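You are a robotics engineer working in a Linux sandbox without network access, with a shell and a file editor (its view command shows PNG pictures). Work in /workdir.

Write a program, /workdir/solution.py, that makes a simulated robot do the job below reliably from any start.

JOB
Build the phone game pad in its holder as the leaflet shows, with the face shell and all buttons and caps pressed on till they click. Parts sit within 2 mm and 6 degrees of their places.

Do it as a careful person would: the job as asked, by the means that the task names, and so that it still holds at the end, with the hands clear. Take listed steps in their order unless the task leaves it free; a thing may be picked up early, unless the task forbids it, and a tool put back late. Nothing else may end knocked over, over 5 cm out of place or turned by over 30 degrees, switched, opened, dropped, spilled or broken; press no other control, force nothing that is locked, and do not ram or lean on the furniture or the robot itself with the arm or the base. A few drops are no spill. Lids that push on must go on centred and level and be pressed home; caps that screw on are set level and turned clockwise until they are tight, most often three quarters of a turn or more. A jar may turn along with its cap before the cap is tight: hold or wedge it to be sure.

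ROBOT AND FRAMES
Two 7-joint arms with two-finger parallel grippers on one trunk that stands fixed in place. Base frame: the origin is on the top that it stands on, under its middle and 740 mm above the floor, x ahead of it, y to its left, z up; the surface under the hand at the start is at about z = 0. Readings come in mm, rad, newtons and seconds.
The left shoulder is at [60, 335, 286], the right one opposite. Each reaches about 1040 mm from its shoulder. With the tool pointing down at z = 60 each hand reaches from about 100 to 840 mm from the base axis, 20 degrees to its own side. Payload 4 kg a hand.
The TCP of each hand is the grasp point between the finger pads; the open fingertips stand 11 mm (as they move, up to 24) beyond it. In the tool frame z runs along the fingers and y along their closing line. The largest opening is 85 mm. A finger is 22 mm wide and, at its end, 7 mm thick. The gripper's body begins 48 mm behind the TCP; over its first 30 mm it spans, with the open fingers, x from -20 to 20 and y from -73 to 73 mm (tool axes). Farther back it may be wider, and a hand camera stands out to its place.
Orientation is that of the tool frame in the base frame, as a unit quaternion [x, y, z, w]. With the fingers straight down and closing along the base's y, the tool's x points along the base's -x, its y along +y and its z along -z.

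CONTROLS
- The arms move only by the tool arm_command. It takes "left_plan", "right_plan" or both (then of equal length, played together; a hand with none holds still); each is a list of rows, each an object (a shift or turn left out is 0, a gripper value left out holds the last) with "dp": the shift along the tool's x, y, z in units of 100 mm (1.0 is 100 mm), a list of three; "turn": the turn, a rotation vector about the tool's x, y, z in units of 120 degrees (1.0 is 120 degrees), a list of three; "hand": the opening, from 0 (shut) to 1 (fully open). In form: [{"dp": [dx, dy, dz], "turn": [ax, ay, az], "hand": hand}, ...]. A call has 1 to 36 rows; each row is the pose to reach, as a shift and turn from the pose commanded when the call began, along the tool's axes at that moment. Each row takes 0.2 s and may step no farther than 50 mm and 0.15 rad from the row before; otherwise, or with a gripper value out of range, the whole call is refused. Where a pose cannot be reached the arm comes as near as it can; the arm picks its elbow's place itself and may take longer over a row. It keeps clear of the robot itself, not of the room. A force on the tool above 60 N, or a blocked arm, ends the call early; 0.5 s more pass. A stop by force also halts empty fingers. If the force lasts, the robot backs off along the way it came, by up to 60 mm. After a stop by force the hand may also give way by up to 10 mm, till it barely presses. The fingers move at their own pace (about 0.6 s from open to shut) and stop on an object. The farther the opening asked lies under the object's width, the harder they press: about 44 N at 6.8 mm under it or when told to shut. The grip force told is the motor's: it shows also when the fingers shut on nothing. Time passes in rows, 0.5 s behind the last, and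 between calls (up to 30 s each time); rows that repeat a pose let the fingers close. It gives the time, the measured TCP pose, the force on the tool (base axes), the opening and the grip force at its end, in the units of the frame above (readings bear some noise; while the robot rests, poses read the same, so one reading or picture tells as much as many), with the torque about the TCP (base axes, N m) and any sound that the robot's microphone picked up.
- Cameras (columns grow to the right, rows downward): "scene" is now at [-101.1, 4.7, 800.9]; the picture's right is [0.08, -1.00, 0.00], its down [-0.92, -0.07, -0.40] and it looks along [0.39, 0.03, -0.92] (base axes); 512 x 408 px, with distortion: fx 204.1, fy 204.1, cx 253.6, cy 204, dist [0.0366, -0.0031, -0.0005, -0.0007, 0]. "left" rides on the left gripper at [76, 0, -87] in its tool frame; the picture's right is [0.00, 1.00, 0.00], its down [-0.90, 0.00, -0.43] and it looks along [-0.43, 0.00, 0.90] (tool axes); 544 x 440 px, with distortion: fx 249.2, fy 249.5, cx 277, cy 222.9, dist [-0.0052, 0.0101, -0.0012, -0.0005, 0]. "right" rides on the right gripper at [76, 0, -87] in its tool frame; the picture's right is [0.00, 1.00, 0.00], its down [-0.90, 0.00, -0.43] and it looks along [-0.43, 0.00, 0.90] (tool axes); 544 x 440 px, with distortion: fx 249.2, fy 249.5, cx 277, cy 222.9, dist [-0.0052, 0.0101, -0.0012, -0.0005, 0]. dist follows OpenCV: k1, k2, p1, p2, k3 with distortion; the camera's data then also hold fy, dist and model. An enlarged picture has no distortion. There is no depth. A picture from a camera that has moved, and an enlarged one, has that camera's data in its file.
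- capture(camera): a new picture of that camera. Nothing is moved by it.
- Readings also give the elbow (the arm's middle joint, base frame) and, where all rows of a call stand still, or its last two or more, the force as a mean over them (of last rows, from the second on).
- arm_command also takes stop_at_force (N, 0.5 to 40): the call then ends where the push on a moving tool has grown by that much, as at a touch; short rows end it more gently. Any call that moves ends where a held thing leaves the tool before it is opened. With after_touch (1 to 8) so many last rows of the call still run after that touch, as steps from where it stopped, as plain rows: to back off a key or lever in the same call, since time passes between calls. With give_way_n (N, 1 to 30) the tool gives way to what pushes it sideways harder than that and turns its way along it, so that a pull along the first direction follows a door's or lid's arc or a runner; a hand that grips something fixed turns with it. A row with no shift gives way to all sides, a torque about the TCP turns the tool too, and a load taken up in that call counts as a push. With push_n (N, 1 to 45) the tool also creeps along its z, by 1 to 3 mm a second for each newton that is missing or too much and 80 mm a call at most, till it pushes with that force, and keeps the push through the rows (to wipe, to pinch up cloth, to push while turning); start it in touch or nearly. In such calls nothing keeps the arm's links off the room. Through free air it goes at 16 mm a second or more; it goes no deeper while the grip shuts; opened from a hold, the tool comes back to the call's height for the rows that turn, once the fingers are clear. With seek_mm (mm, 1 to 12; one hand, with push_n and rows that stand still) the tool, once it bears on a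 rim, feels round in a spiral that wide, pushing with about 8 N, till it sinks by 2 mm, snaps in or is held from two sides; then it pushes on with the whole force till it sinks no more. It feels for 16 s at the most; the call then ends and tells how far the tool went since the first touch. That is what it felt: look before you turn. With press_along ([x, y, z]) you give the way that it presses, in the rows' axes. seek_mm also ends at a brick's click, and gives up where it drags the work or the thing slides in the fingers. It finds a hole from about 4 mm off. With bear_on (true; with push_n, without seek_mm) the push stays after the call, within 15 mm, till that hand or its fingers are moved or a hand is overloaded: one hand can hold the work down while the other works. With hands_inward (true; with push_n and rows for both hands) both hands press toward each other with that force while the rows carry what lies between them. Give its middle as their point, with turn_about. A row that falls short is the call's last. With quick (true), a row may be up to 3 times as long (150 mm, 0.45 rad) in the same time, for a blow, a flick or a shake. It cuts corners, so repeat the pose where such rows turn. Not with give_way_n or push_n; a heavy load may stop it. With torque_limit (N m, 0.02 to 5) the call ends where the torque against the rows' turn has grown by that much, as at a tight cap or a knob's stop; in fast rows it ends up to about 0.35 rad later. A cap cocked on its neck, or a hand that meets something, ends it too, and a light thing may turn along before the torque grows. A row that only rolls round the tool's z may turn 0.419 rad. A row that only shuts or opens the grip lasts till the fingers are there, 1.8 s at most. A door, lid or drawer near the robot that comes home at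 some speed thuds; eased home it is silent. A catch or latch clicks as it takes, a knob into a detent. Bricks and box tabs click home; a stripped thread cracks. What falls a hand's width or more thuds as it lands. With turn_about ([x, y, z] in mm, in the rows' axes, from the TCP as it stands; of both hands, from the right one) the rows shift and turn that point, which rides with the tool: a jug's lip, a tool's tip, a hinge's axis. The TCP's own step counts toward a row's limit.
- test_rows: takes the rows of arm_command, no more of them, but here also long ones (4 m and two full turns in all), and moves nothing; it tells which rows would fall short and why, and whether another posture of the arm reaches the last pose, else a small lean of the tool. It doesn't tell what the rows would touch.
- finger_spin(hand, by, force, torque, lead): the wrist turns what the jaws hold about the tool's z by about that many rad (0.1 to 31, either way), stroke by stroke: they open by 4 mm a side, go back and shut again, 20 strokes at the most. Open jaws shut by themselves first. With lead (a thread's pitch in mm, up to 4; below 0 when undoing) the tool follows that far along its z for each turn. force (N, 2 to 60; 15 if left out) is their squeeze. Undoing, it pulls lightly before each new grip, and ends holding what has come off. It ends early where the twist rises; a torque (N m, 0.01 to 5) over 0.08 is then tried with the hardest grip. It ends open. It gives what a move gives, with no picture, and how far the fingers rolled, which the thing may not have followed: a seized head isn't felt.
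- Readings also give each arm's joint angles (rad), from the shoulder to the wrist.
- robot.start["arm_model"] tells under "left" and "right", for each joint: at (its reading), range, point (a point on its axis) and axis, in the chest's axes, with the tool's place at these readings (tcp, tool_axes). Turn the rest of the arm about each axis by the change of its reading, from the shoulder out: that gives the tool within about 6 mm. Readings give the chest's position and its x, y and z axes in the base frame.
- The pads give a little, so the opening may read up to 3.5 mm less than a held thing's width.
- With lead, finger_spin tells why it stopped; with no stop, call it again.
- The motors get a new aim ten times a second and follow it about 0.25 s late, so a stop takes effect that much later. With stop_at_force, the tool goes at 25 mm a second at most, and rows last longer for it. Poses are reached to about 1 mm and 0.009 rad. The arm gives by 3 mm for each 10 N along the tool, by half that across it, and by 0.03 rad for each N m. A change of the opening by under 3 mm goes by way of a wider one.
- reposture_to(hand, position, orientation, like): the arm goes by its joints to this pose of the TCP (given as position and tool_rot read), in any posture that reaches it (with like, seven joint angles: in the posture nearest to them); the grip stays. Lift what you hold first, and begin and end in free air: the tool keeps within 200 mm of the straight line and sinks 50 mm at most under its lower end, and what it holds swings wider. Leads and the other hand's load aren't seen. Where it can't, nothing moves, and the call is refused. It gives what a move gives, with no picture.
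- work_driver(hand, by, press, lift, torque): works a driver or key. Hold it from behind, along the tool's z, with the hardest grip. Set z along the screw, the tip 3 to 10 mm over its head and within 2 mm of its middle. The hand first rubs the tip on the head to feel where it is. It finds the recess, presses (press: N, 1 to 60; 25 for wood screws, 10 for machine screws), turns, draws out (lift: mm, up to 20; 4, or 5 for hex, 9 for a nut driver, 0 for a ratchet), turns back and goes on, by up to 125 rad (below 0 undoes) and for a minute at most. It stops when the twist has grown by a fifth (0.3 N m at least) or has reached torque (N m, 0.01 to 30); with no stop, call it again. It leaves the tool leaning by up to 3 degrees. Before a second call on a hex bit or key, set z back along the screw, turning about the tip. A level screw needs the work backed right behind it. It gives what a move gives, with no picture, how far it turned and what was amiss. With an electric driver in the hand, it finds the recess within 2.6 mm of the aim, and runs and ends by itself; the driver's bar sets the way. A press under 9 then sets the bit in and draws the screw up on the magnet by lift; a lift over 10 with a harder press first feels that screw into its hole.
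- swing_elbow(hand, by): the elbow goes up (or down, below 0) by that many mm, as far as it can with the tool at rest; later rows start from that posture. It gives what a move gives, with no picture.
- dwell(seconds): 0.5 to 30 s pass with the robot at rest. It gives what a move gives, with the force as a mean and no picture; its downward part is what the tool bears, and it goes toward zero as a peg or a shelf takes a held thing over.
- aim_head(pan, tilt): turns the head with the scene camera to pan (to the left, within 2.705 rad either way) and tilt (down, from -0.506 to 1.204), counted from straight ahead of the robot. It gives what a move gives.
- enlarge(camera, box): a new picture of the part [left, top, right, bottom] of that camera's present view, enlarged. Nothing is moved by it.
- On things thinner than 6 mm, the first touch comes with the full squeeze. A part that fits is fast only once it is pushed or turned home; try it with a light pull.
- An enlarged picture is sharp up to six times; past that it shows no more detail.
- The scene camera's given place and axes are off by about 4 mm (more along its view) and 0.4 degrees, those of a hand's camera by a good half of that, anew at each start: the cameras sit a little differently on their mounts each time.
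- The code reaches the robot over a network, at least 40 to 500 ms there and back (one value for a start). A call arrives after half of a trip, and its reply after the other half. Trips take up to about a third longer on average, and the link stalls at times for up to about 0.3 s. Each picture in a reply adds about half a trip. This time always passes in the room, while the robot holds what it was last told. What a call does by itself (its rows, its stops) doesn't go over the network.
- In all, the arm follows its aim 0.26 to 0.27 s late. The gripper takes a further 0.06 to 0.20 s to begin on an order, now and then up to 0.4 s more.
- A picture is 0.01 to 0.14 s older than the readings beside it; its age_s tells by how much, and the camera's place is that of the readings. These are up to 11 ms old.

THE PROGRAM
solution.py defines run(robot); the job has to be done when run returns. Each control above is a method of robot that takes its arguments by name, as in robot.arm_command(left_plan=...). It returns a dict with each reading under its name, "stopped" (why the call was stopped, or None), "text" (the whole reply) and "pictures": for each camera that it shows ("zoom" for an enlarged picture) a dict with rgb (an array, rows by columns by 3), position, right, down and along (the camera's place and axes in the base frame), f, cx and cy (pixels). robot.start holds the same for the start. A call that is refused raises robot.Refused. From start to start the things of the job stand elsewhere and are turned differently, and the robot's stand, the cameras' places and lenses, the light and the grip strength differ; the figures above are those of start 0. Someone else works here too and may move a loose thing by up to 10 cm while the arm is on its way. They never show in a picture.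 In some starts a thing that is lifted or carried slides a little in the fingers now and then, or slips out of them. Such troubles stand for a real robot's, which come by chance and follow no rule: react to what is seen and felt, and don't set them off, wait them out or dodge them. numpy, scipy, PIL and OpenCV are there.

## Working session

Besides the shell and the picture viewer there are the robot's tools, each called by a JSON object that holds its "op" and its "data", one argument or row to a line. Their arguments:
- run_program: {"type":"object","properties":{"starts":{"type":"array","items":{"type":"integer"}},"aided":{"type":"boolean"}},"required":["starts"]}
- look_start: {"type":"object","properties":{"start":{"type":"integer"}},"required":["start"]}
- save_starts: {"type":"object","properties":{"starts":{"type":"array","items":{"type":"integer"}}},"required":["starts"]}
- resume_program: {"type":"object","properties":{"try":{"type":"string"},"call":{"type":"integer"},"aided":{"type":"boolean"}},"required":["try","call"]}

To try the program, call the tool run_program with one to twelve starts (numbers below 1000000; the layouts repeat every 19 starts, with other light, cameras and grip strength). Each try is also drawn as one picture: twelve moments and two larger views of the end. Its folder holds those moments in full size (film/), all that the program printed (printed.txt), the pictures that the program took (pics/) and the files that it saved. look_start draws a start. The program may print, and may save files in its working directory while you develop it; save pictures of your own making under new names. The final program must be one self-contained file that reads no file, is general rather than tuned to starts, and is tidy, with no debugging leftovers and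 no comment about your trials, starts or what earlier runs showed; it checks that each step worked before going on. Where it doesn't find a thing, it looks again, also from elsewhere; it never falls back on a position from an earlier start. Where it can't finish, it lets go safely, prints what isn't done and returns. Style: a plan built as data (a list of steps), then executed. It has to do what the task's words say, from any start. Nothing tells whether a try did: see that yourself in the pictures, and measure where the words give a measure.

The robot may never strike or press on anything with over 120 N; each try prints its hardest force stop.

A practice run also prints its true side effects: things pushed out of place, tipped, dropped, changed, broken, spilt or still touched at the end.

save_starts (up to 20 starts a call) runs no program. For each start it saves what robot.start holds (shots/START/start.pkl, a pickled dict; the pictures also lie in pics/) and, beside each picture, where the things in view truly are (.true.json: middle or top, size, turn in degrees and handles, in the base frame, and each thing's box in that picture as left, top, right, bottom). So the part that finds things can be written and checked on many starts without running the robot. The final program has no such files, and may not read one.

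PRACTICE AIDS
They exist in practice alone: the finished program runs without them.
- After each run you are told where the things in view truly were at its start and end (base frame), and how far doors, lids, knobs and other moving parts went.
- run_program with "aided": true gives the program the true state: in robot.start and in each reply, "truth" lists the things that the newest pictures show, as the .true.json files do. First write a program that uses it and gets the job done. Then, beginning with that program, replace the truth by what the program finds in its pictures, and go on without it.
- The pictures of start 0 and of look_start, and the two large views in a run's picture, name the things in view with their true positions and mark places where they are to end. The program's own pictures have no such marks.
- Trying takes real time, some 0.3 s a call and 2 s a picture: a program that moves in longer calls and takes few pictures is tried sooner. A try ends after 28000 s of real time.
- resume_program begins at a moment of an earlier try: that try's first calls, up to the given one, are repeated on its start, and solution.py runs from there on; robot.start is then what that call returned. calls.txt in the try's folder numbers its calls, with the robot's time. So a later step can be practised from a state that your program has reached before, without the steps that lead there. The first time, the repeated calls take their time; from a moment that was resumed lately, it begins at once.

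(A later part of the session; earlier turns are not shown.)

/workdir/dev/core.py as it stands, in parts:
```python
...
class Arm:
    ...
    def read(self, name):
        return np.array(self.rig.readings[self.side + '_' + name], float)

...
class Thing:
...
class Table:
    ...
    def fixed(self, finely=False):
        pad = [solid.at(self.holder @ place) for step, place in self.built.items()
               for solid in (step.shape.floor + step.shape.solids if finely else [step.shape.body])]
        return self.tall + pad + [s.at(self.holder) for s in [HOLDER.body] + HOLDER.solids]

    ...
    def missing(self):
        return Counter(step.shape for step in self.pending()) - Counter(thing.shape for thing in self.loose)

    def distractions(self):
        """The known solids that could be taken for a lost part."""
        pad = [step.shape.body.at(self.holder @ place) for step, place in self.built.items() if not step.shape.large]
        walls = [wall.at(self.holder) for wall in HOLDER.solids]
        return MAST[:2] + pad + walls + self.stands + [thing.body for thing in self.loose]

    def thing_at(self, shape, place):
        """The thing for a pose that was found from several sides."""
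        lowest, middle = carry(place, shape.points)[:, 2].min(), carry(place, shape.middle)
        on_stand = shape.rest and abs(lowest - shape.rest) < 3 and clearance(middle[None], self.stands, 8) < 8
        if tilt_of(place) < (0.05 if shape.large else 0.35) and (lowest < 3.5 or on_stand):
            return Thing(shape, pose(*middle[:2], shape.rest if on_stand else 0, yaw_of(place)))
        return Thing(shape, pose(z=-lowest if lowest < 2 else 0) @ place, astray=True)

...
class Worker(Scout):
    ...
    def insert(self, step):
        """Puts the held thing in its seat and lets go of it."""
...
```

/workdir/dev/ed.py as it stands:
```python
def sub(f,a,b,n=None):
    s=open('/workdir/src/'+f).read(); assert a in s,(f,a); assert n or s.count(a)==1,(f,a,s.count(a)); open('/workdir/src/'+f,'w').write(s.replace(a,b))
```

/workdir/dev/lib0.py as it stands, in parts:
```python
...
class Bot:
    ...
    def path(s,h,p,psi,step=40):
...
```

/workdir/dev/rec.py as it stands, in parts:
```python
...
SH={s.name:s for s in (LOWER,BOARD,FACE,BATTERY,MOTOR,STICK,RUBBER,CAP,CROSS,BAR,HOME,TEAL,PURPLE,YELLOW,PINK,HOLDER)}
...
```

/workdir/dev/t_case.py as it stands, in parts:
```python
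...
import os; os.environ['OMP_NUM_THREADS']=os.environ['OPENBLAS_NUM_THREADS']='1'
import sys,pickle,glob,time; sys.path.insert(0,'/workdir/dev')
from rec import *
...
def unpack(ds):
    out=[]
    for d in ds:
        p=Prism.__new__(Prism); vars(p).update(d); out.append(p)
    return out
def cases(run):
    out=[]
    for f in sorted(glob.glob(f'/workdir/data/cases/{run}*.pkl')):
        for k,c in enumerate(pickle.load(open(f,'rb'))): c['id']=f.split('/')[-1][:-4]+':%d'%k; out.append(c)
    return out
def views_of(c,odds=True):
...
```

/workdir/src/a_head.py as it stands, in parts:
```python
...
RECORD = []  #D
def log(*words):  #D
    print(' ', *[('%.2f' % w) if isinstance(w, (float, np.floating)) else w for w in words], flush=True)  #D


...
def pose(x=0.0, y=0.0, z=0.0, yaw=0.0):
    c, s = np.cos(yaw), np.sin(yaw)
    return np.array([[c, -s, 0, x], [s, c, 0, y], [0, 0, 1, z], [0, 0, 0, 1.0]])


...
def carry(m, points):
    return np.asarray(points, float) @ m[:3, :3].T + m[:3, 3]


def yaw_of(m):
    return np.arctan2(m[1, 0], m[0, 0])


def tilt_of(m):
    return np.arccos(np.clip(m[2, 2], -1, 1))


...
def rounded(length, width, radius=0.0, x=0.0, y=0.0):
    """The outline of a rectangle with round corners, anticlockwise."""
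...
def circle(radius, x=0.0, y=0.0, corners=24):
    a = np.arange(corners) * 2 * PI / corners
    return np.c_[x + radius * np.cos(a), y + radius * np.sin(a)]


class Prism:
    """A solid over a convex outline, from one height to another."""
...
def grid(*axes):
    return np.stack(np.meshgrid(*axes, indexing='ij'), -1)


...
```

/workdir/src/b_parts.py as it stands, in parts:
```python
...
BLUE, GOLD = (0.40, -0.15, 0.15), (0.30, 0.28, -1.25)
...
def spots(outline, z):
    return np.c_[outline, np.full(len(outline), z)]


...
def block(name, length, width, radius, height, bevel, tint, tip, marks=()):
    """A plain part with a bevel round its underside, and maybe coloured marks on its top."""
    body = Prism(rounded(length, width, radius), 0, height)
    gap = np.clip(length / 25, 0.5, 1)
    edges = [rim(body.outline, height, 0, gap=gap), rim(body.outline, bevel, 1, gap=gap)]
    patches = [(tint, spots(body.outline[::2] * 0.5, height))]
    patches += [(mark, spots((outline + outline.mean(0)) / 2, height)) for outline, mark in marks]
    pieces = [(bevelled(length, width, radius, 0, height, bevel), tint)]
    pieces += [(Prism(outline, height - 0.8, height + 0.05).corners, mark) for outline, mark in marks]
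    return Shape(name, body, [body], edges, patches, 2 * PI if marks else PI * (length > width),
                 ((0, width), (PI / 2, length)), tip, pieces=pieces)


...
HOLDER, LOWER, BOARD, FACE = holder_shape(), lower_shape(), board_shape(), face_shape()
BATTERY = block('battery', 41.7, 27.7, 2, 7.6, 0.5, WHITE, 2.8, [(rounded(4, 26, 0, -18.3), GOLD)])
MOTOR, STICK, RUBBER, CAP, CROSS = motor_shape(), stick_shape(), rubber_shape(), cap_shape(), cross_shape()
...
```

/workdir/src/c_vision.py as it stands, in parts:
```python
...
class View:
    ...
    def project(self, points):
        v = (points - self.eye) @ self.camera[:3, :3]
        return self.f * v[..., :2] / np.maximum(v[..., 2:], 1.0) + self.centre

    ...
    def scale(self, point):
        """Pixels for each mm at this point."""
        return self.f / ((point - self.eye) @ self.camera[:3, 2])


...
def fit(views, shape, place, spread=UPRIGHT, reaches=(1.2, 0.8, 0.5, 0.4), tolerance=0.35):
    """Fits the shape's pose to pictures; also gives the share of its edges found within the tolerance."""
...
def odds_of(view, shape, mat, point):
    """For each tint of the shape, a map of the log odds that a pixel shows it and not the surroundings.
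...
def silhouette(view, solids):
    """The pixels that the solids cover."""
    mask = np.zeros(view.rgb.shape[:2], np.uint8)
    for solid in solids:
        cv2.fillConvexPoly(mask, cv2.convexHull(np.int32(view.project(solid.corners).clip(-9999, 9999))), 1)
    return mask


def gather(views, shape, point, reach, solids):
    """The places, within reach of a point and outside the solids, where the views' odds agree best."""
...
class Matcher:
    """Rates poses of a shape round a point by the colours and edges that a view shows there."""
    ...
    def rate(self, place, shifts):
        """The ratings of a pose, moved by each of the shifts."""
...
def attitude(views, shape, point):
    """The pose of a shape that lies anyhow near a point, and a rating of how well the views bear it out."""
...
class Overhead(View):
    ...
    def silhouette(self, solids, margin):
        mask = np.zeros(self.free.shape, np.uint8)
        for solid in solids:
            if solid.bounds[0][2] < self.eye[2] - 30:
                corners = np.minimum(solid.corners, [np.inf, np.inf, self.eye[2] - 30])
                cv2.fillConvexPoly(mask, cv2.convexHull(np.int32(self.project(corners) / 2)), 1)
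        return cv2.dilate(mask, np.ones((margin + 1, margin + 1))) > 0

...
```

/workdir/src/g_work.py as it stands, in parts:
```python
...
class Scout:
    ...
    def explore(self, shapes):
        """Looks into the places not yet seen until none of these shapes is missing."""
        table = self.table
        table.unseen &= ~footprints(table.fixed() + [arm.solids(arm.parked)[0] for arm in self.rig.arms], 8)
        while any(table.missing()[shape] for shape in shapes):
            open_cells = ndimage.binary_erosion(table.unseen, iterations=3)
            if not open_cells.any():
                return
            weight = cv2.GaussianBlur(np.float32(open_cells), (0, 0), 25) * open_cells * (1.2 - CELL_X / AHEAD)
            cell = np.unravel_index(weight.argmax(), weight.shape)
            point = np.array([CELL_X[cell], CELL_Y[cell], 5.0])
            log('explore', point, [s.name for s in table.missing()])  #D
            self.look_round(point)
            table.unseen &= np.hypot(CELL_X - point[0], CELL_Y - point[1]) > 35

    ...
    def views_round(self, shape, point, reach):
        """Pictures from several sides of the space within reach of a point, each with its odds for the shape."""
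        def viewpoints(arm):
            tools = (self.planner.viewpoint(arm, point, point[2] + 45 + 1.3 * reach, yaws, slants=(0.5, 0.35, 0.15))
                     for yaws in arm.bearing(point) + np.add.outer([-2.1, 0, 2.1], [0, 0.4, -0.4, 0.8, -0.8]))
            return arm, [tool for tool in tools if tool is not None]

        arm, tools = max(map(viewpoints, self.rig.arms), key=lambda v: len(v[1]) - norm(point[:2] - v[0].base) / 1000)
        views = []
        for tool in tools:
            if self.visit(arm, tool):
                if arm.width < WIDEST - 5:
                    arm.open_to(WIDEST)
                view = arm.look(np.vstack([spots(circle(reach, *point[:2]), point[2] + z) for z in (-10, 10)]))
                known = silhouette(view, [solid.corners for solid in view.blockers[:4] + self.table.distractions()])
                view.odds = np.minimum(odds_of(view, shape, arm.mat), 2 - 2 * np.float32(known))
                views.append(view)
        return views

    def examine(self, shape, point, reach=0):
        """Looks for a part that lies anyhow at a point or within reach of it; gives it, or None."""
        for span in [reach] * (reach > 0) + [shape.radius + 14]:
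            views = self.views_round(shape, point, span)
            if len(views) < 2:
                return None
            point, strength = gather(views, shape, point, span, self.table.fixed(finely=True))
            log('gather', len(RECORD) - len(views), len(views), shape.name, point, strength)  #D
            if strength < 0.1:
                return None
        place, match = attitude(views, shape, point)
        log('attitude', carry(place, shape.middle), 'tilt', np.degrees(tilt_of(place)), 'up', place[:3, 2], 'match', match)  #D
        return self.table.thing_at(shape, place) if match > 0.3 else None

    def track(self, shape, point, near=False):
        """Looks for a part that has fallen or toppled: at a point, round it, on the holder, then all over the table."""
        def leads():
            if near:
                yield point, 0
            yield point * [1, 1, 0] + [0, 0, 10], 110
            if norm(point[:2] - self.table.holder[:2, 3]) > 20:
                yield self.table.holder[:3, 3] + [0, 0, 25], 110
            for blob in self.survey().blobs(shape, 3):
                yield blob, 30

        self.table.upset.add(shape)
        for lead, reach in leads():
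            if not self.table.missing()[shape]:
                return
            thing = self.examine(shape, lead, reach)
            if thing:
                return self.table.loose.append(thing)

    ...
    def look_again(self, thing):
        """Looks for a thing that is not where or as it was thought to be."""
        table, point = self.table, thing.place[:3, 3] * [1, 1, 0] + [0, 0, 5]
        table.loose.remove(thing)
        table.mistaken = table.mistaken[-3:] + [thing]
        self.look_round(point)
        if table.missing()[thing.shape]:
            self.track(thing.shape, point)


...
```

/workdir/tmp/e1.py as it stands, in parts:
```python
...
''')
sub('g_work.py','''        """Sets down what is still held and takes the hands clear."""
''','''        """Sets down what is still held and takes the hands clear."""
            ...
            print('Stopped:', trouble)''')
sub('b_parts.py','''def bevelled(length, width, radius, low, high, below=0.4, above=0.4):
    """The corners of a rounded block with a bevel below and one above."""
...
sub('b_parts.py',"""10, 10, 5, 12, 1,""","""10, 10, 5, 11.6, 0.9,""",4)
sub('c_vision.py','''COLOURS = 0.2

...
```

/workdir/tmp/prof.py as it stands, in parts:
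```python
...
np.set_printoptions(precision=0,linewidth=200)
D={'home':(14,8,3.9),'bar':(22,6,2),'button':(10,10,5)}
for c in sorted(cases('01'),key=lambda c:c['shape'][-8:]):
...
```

```bash
cd /workdir && cp tmp/rec.png tmp/rec_w.png; time python3 dev/t_case.py 016 2>&1 | cut -c1-130 | awk '{print}' | head -70
```

```text
016_20:0 home but 3 R21 [1.19] m 0.85 tilt 3 low 0.1 [1.   0.85 0.74 0.74] others [] | err 1.0 true 0  t 0+1
016_20:1 stick mo 3 R24 [1.04] m 0.64 tilt 0 low -0.3 [0.78 0.64 0.57 0.55] others [] | err 0.5 true 0  t 0+2
016_20:2 yellow b 3 R19 [1.35] m 0.95 tilt 2 low -0.0 [1.06 0.95 0.88 0.88] others [] | err 155.0 true 0 BAD t 0+1
016_21:1 pink but 3 R19 [1.32] m 0.97 tilt 1 low 0.2 [1.   0.97 0.86 0.86] others [] t 0+1
016_21:2 directio 3 R27 [1.39] m 0.75 tilt 1 low -0.0 [0.73 0.75 0.47 0.47] others [] | err 1.0 true 0  t 0+2
016_21:0 rumble m 3 R27 [0.72] m 0.73 tilt 0 low 0.4 [0.76 0.73 0.58 0.43] others [] | err 0.6 true 0  t 1+5
016_22:1 shoulder 3 R25 [] NONE ([408.0, -204.0, 6.0], 95.0, 0) t 0+0
016_22:0 purple b 3 R19 [1.32] m 0.95 tilt 1 low 0.3 [0.97 0.95 0.84 0.85] others [] t 0+1
016_23:0 home but 3 R21 [1.21] m 0.84 tilt 3 low 0.3 [0.98 0.84 0.72 0.72] others [] | err 0.7 true 0  t 0+1
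016_22:2 thumb ca 3 R23 [1.65] m 0.94 tilt 4 low 0.1 [1.04 0.94 0.61 0.61] others [] | err 1.0 true 0  t 0+1
016_23:2 shoulder 3 R25 [0.93] m 0.89 tilt 2 low -0.0 [1.06 0.89 0.77 0.78] others [] | err 0.6 true 0  t 0+2
016_24:0 teal but 3 R19 [1.4] m 0.95 tilt 1 low -0.0 [1.02 0.95 0.89 0.9 ] others [] | err 400.7 true 0 BAD t 0+1
016_23:1 battery 3 R38 [1.66] m 0.82 tilt 180 low 1.5 [1.1  0.82 0.71 0.8 ] others [] | err 1.4 true 0 BAD t 1+3
016_24:1 thumb ca 3 R23 [1.51] m 0.85 tilt 1 low 0.0 [0.96 0.85 0.48 0.48] others [] | err 0.9 true 0  t 0+1
016_25:0 shoulder 3 R25 [0.96] m 0.92 tilt 1 low 0.1 [1.1  0.92 0.84 0.84] others [] | err 0.3 true 0  t 0+2
016_24:2 rumble m 3 R27 [0.8] m 0.71 tilt 1 low -0.1 [0.82 0.71 0.6  0.51] others [] | err 0.7 true 0  t 0+5
016_25:1 directio 3 R27 [1.39] m 0.79 tilt 1 low 0.0 [0.74 0.79 0.41 0.42] others [] | err 0.5 true 0  t 0+2
016_25:2 stick mo 3 R24 [1.1] m 0.82 tilt 1 low -0.1 [0.82 0.82 0.53 0.55] others [] | err 0.8 true 0  t 0+2
real	0m21.921s
user	0m40.296s
sys	0m0.251s
```

View /workdir/tmp/rec_w.png

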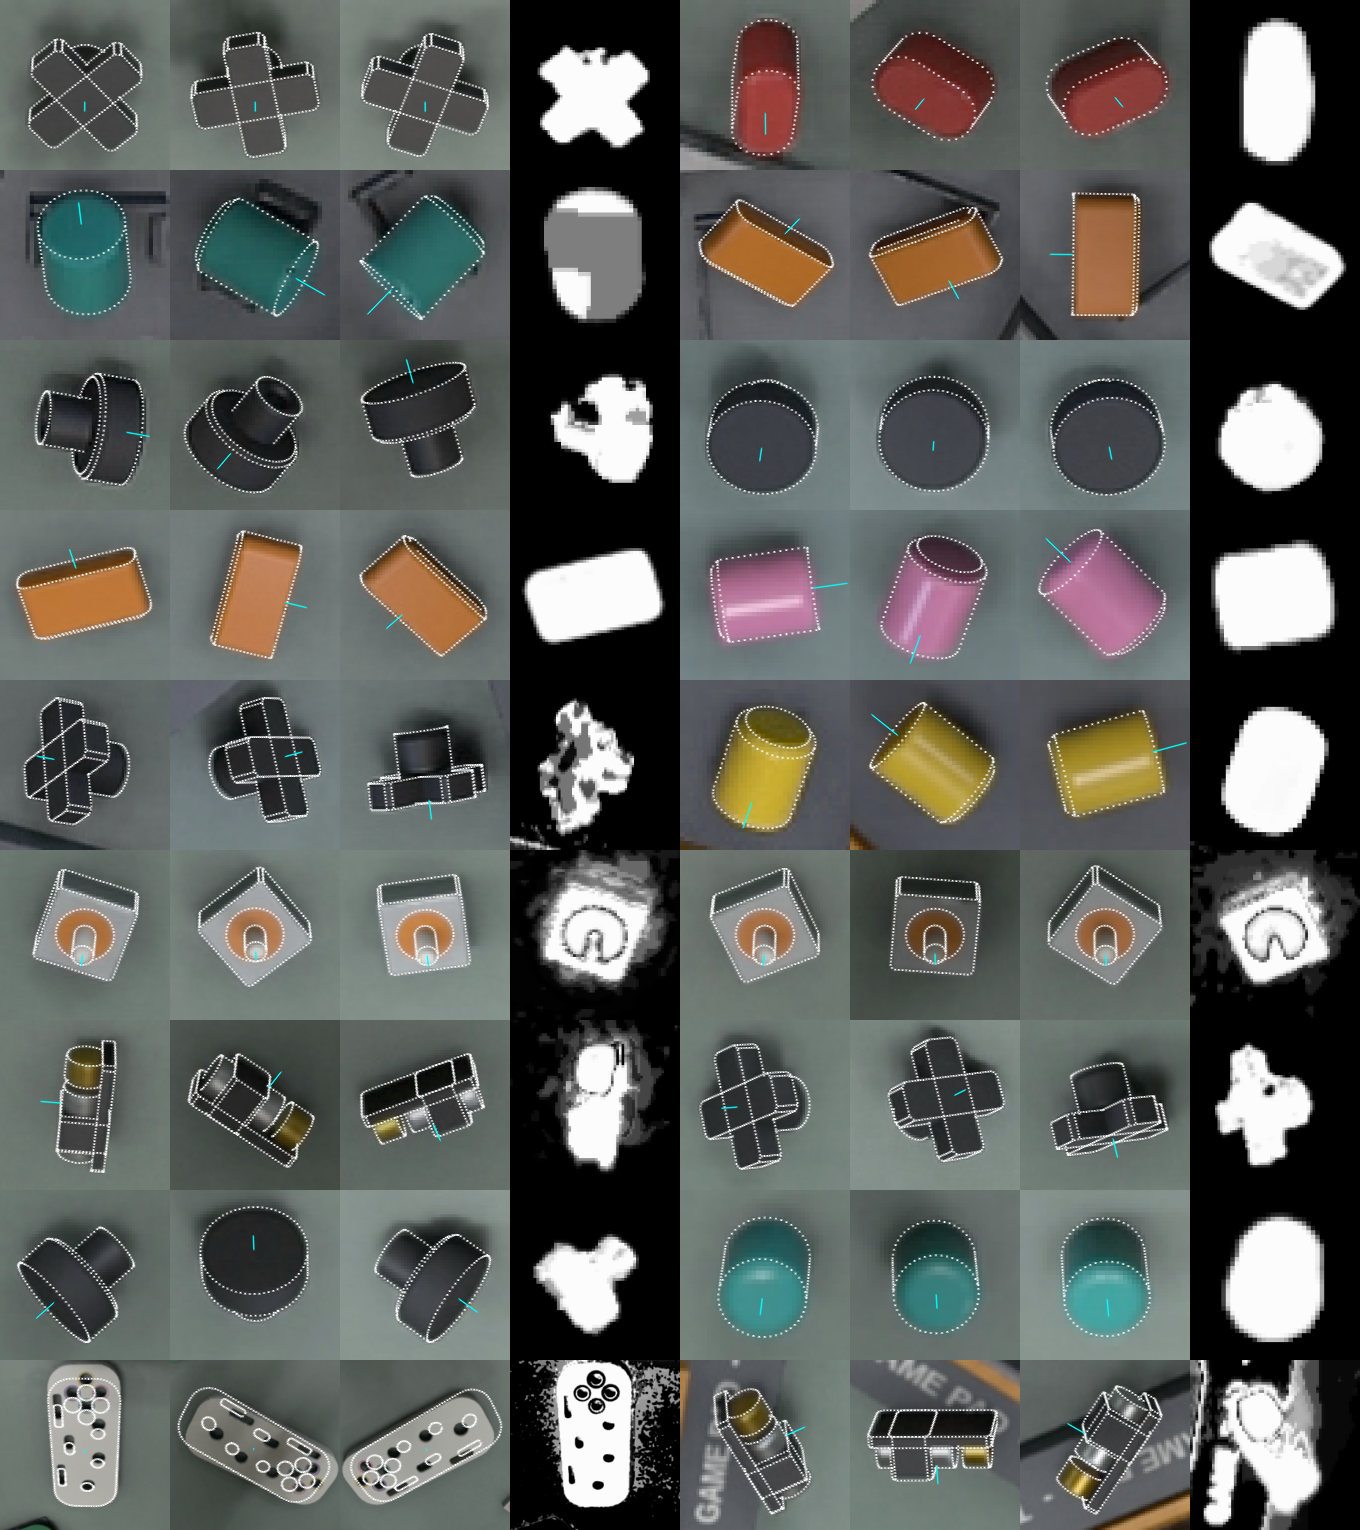

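```bash
cd /workdir && cat > tmp/showcase.py <<'EOF'
import sys; sys.path.insert(0,'/workdir/dev')
from t_case import *
rows=[]
for i in sys.argv[1:]:
    c=[c for c in cases(i[:6]) if c['id']==i][0]; vs=views_of(c); print(i,c['shape'],c['truth'],c['mat'],c['point'])
    ims=[]
    for v in vs[:2]:
        im=(255*(v.rgb/255.)**0.75).astype(np.uint8).copy(); o=np.repeat(np.uint8((np.max(list(v.odds.values()),0)+2)*63)[...,None],3,2)
        if c['truth']:
            u=tuple(np.int32(v.project(np.array(c['truth'][0][1],float))))
            for m in (im,o): cv2.circle(m,u,int(20*v.scale(np.array(c['truth'][0][1],float))),(255,0,0),1)
        ims+=[im,o]
    rows.append(cv2.resize(np.hstack(ims),None,fx=.72,fy=.72,interpolation=cv2.INTER_AREA))
cv2.imwrite('tmp/rec.png',np.vstack(rows)[...,::-1])
EOF
python3 tmp/showcase.py 017_25:0 017_25:4 016_22:1 016_23:1 | cut -c1-200
```

```text
017_25:0 stick module [('stick module', [380.0, 111.0, 8.0], -6.0, 0)] [ 4.86 -0.12 -0.03] [255.72 115.47  10.  ]
017_25:4 thumb cap [('thumb cap', [522.0, -129.0, 9.0], -65.0, 90)] [ 4.86 -0.12 -0.03] [ 415.1 -220.5   10. ]
016_22:1 shoulder bar [('shoulder bar', [408.0, -204.0, 6.0], 95.0, 0), ('shoulder bar', [396.0, -97.0, 6.0], 96.0, 0)] [ 4.7  -0.15 -0.03] [ 350.7  -181.78    6.  ]
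016_23:1 battery [('pad battery', [424.0, -206.0, 4.0], 157.0, 0)] [ 4.79 -0.12 -0.05] [ 424.33 -205.22    4.  ]
```

View /workdir/tmp/rec.png

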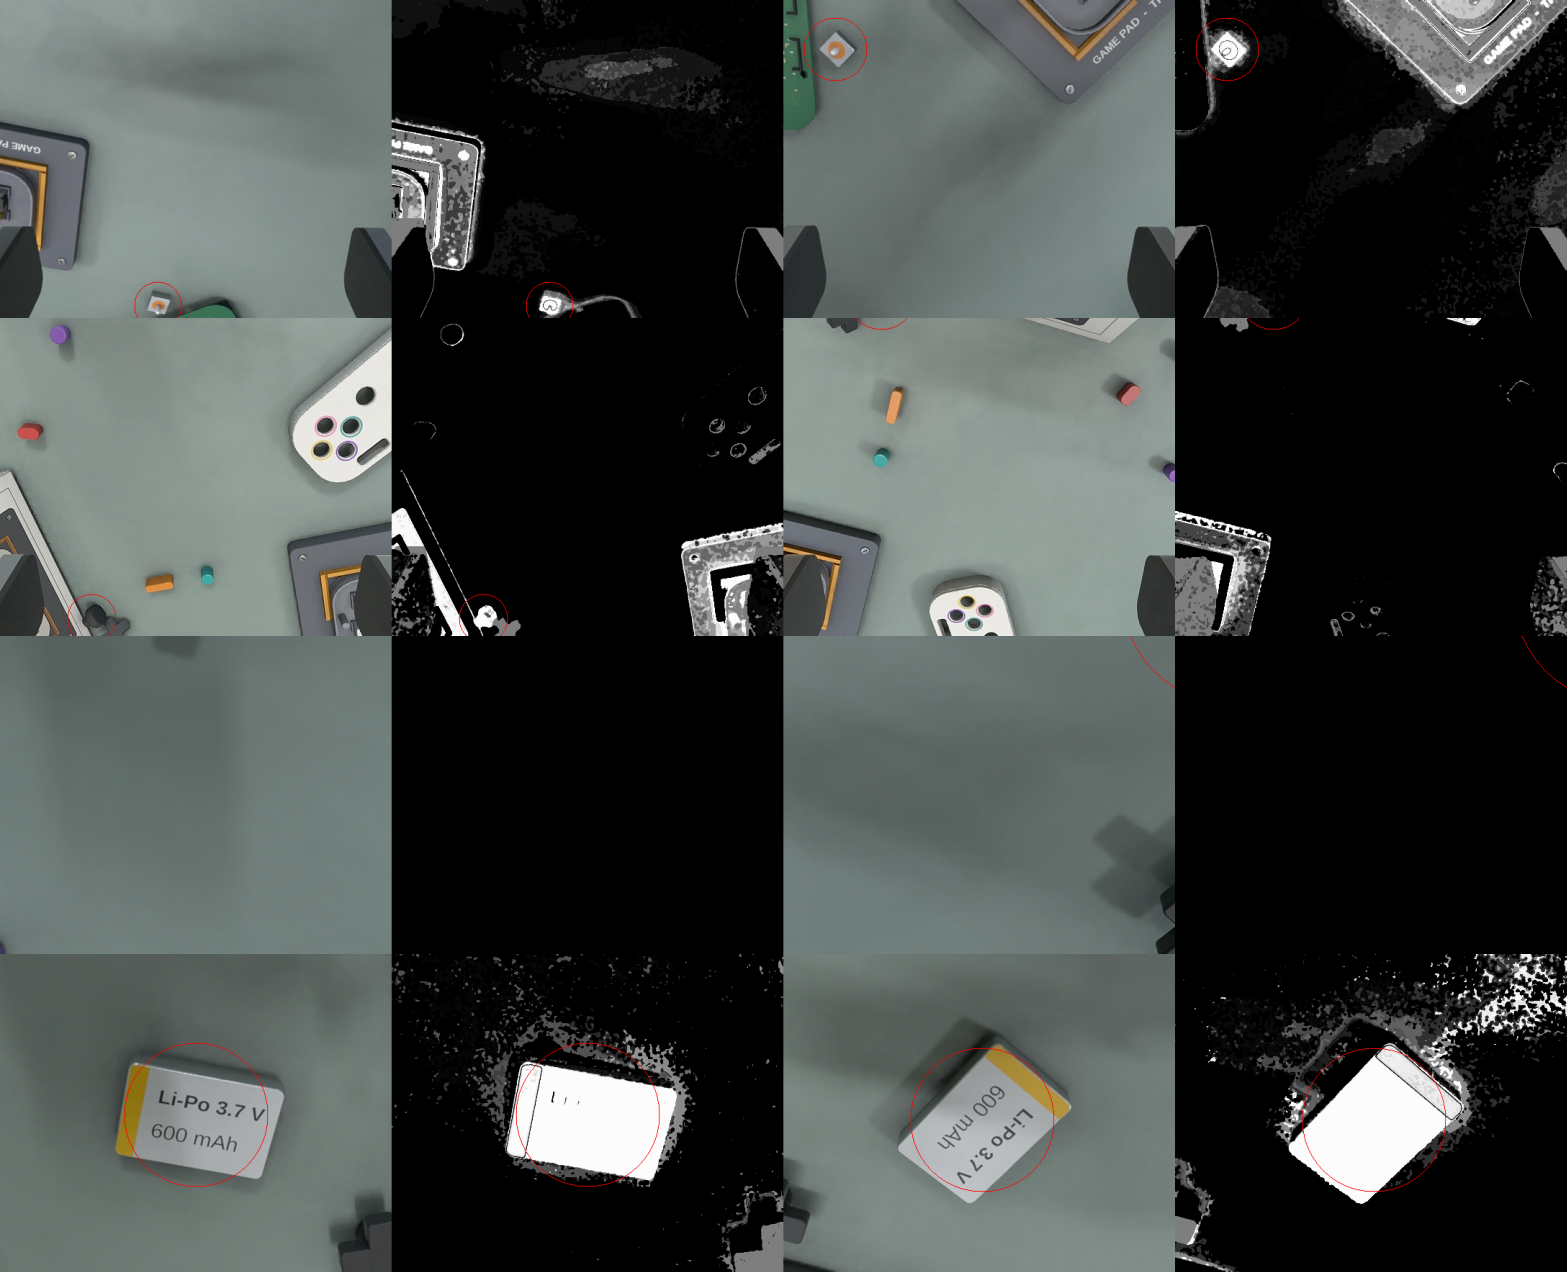

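```bash
cd /workdir && cat > tmp/dbg.py <<'EOF'
import sys; sys.path.insert(0,'/workdir/dev')
from t_case import *
for i in sys.argv[1:]:
    c=[c for c in cases(i[:6]) if c['id']==i][0]; vs=views_of(c); shape=SH[c['shape']]
    ps=gather(vs,shape,c['point'],c['reach'],unpack(c['fixed'])); print(ps,c['truth'])
    point=ps[0]; reach = 4 + 0.3 * shape.size
    matchers = [Matcher(view, shape, point, reach) for view in vs]
    shifts = grid(*[np.linspace(-reach, reach, 23)] * 3).reshape(-1, 3)
    def best_shift(place, shifts):
        ratings = np.mean([matcher.rate(place, shifts) for matcher in matchers], 0)
        return ratings.max(), pose(*shifts[ratings.argmax()]) @ place
    found = sorted((best_shift(pose(*point, yaw) @ pose(*-shape.middle), shifts) for yaw in np.arange(0, 6.28, 3.5 / shape.radius)), key=lambda f: -f[0])
    for r,p in found[:10]:
        q,s=fit(vs, shape.tumbled, p, (3, 3, 3, 0.2, 0.2, 0.2), (5, 4, 3, 2, 2, 1.2, 0.8, 0.5), 0.2)
        print('%.2f'%r,p[:3,3],np.degrees(yaw_of(p)).round(),'->',q[:3,3],np.degrees([yaw_of(q),tilt_of(q)]).round(),'%.2f'%s)
EOF
python3 tmp/dbg.py 017_23:12 017_23:15 | cut -c1-200; python3 tmp/showcase.py 017_23:12 017_23:15 >/dev/null
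```

```text
[[245.73 131.5   15.  ]] [('face shell', [210.0, 129.0, 8.0], -172.0, 0)]
0.69 [220.3  131.5   -0.14] 8.0 -> [218.27 130.58  -0.38] [8. 0.] 0.29
0.69 [220.3  131.5   -0.14] 6.0 -> [218.19 130.56  -0.38] [8. 0.] 0.30
0.68 [220.3  129.19  -4.76] -171.0 -> [218.48 130.48  -4.37] [-173.    7.] 0.31
0.68 [220.3  129.19  -2.45] -173.0 -> [221.79 131.01  -0.43] [-172.    0.] 0.36
0.68 [220.3  131.5   -0.14] 11.0 -> [218.79 130.64  -0.38] [8. 0.] 0.29
0.68 [220.3  131.5  -11.69] -176.0 -> [217.7  131.98 -11.12] [-176.    2.] 0.25
0.67 [220.3  129.19  -4.76] -168.0 -> [218.84 128.85  -8.61] [-170.    3.] 0.22
0.66 [220.3  131.5   -0.14] 14.0 -> [218.59 131.75  -2.44] [10.  4.] 0.22
0.66 [220.3  131.5   -7.07] -179.0 -> [217.92 133.11  -9.47] [-176.    4.] 0.24
0.66 [220.3  126.88  -7.07] -165.0 -> [219.42 126.54  -7.66] [-166.    3.] 0.24
[[ 363.73 -110.86   15.  ]] [('circuit board', [366.0, -104.0, 13.0], -74.0, 14)]
0.75 [ 365.96 -101.95    5.29] -75.0 -> [ 365.46 -103.84    9.93] [-74.  15.] 0.87
0.74 [ 365.96 -101.95    5.29] -73.0 -> [ 365.46 -103.84    9.93] [-74.  15.] 0.86
0.73 [ 363.73 -101.95    5.29] -78.0 -> [ 365.46 -103.84    9.93] [-74.  15.] 0.86
0.71 [ 363.73 -101.95    7.51] 106.0 -> [ 364.58 -104.06    8.5 ] [106.   9.] 0.47
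0.70 [ 363.73 -101.95    5.29] 103.0 -> [ 364.17 -104.14    8.29] [105.   8.] 0.44
0.70 [ 365.96 -104.18    7.51] -70.0 -> [ 365.46 -103.84    9.93] [-74.  15.] 0.86
0.69 [ 363.73 -101.95    5.29] -81.0 -> [ 365.45 -103.84    9.91] [-74.  15.] 0.87
0.69 [ 365.96 -101.95    5.29] 109.0 -> [ 365.19 -103.6     9.57] [106.  13.] 0.56
0.68 [ 363.73 -101.95    5.29] 100.0 -> [ 364.17 -104.13    8.27] [105.   8.] 0.44
0.65 [ 365.96 -101.95    7.51] 111.0 -> [ 365.19 -103.62    9.57] [106.  13.] 0.55
```

View /workdir/tmp/rec.png

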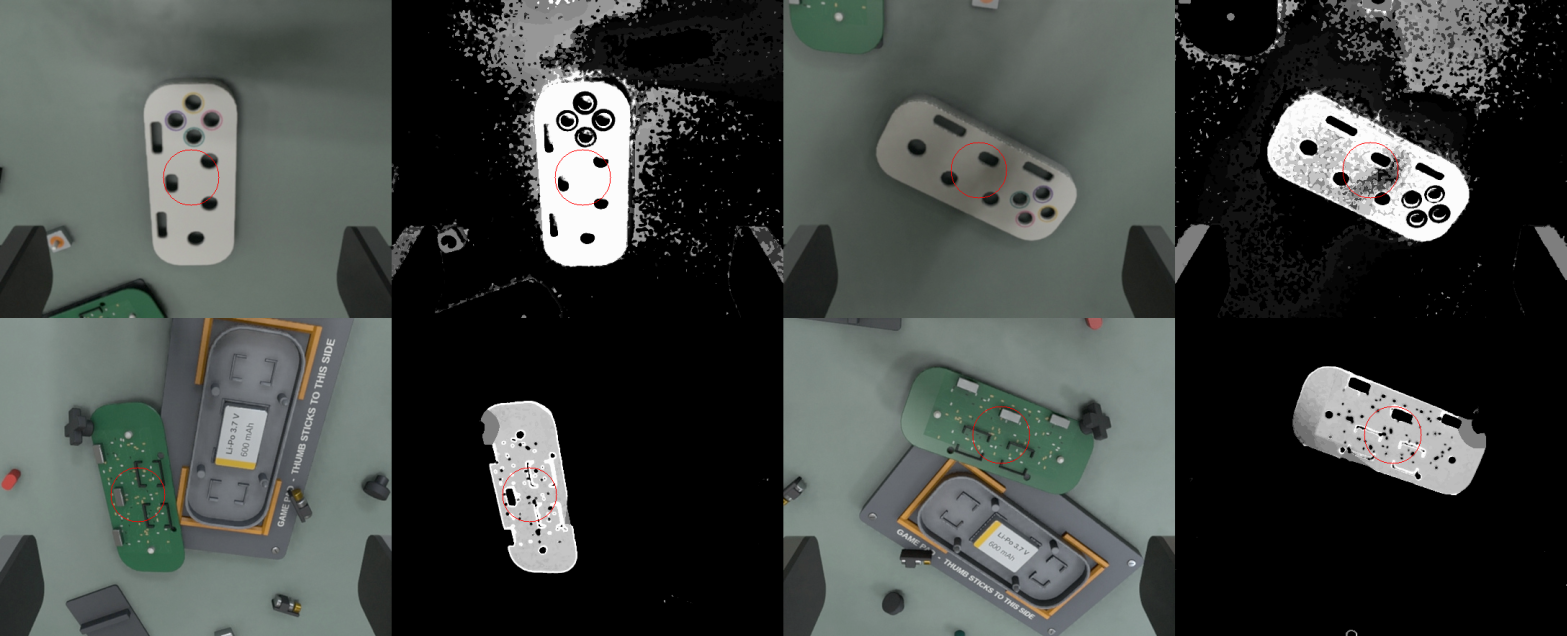

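```bash
cd /workdir && cat > tmp/e2.py <<'EOF'
import sys; sys.path.insert(0,'/workdir/dev')
from ed import sub
sub('c_vision.py','''    reach = 4 + 0.3 * shape.size
''','''    reach = 4 + (0.6 if shape.large else 0.3) * shape.size
''')
sub('c_vision.py','''    shifts = grid(*[np.linspace(-reach, reach, 23)] * 3).reshape(-1, 3)
''','''    axis = np.linspace(-reach, reach, 37 if shape.large else 23)
    shifts = grid(axis, axis, axis[np.abs(axis) < 22]).reshape(-1, 3)
''')
sub('b_parts.py','''[(rounded(4, 26, 0, -18.3), GOLD)]''','''[(np.minimum(rounded(41.7, 27.7, 2), (-16.3, 14)), GOLD)]''')
sub('b_parts.py','''(Prism(outline, height - 0.8, height + 0.05).corners, mark)''','''(np.r_[spots(outline, height - 0.1), spots(outline, height + 0.05)], mark)''')
sub('b_parts.py','''spots((outline + outline.mean(0)) / 2, height)''','''spots((outline + (outline.min(0) + outline.max(0)) / 2) / 2, height)''')
sub('g_work.py','''                known = silhouette(view, [solid.corners for solid in view.blockers[:4] + self.table.distractions()])
                view.odds = np.minimum(odds_of(view, shape, arm.mat), 2 - 2 * np.float32(known))
''','''                ceiling = 2 - 2 * np.float32(silhouette(view, view.blockers[:4] + self.table.distractions()))
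                view.odds = {tint: np.minimum(odds, ceiling) for tint, odds in odds_of(view, shape, arm.mat, point).items()}
''')
s=open('/workdir/src/g_work.py').read()
a=s.index('    def examine('); b=s.index('    def track(')
s=s[:a]+'''    def candidates(self, shape, point, reach):
        """The poses, the best first and each with its rating, in which a part may lie within reach of a point."""
        views = self.views_round(shape, point, reach)
        if len(views) < 2:
            return []
        points = [*gather(views, shape, point, reach, self.table.fixed(finely=True))] + [point] * shape.large
        found = sorted((attitude(views, shape, p) for p in points), key=lambda f: -f[1])
        for place, rating in found:  #D
            log('candidate', len(RECORD) - len(views), len(views), shape.name, reach, carry(place, shape.middle), 'tilt', np.degrees(tilt_of(place)), 'rating', rating)  #D
        for k in range(len(views) if found else 0):  #D
            RECORD[-1 - k] += (shape.name, found[0][0])  #D
        return found

    def examine(self, shape, point, reach=0):
        """Looks for a part that lies anyhow at a point or within reach of it; gives it, or None."""
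        leads = [carry(place, shape.middle) for place, rating in self.candidates(shape, point, reach)
                 if rating > 0.5] if reach else [point]
        for lead in leads[:2]:
            for place, rating in self.candidates(shape, lead, shape.radius + 14)[:1]:
                if rating > 0.57:
                    return self.table.thing_at(shape, place)
        return None

'''+s[b:]
open('/workdir/src/g_work.py','w').write(s)
sub('g_work.py','''        while any(table.missing()[shape] for shape in shapes):
            open_cells = ndimage.binary_erosion(table.unseen, iterations=3)
            if not open_cells.any():
                return
''','''        for _ in range(12):
            open_cells = ndimage.binary_erosion(table.unseen, iterations=3)
            if not (open_cells.any() and any(table.missing()[shape] for shape in shapes)):
                return
''')
sub('g_work.py','''                table.loose.remove(thing)
                return self.track(thing.shape, carry(thing.place, thing.shape.middle), near=True)
''','''                table.loose.remove(thing)
                seen = self.examine(thing.shape, carry(thing.place, thing.shape.middle))
                return table.loose.append(seen or Thing(thing.shape, thing.place))
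''')
sub('g_work.py','[0, 0, 10], 110','[0, 0, 10], 125')
EOF
python3 tmp/e2.py && ./build.sh && python3 dev/t_case.py 01 017_23:12 017_23:15 016_23:1 2>&1 | cut -c1-200
```

```text
016_23:1 battery 3 R38 [1.66] m 0.86 tilt 0 low 0.9 [1.12 0.86 0.79 0.8 ] others [] | err 0.8 true 0  t 0+3
017_23:12 face she 3 R110 [0.95] m 0.96 tilt 0 low -0.3 [0.89 0.96 0.59] others [] | err 0.5 true 0  t 2+2
017_23:15 circuit  3 R110 [0.56] m 0.85 tilt 15 low -0.5 [0.75 0.85 0.65] others [] | err 2.3 true 14  t 2+2
```

```bash
cd /workdir && sed -i "s/D={'home':(14,8,3.9),'bar':(22,6,2),'button':(10,10,5)}/D={'home':(13.8,7.8,3.7),'bar':(22,6.2,2.2),'button':(10,10,5)}/" tmp/prof.py && python3 tmp/prof.py 2>&1 | cut -c1-150; python3 dev/t_case.py 017 017_20:3 017_23:11 017_25:7 017_21:9 >/dev/null; python3 - <<'EOF'
import cv2
im=cv2.imread('/workdir/tmp/rec.png'); print(im.shape)
EOF
python3 tmp/showcase.py 017_20:3 017_23:11 016_24:0 >/dev/null
```

```text
016_20:0  home b 0   [84 79 60 48 39 31 23 17  8  5  4  4  3  4  4  4]
016_22:0  purple 0   [85 73 54 38 32 26 23 16 12 11  8  9  6  4  3  3]
016_23:0  home b 0   [60 50 40 33 33 32 26 20 17 10  5  5  4  4  4  4]
017_20:3  home b 180 [112 106  86  67  48  50  55  59  53  36  21  13   8   5   4   4]
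016_21:1  pink b 0   [123 100  70  47  31  23  18  16  15  10  10   8   4   3   2   2]
016_24:0  teal b 0   [78 84 68 48 37 24 16 19 18 13  9  7  5  4  4  3]
017_23:11 teal b 180 [67 71 68 58 48 44 39 29 22 22 26 33 37 39 45 41]
016_23:2  should 0   [123 117  84  53  33  22  11   6   3   3   2   2   2   2   2   2]
016_25:0  should 0   [147 141 106  68  40  16   5   3   3   3   3   2   2   2   2   2]
017_25:7  should 0   [179 144 101  81  41  14   6   4   4   3   3   3   3   2   2   3]
016_20:2  yellow 0   [125 108  85  56  36  26  17  15  12   9   7   8   6   4   3   2]
(340, 1360, 3)
```

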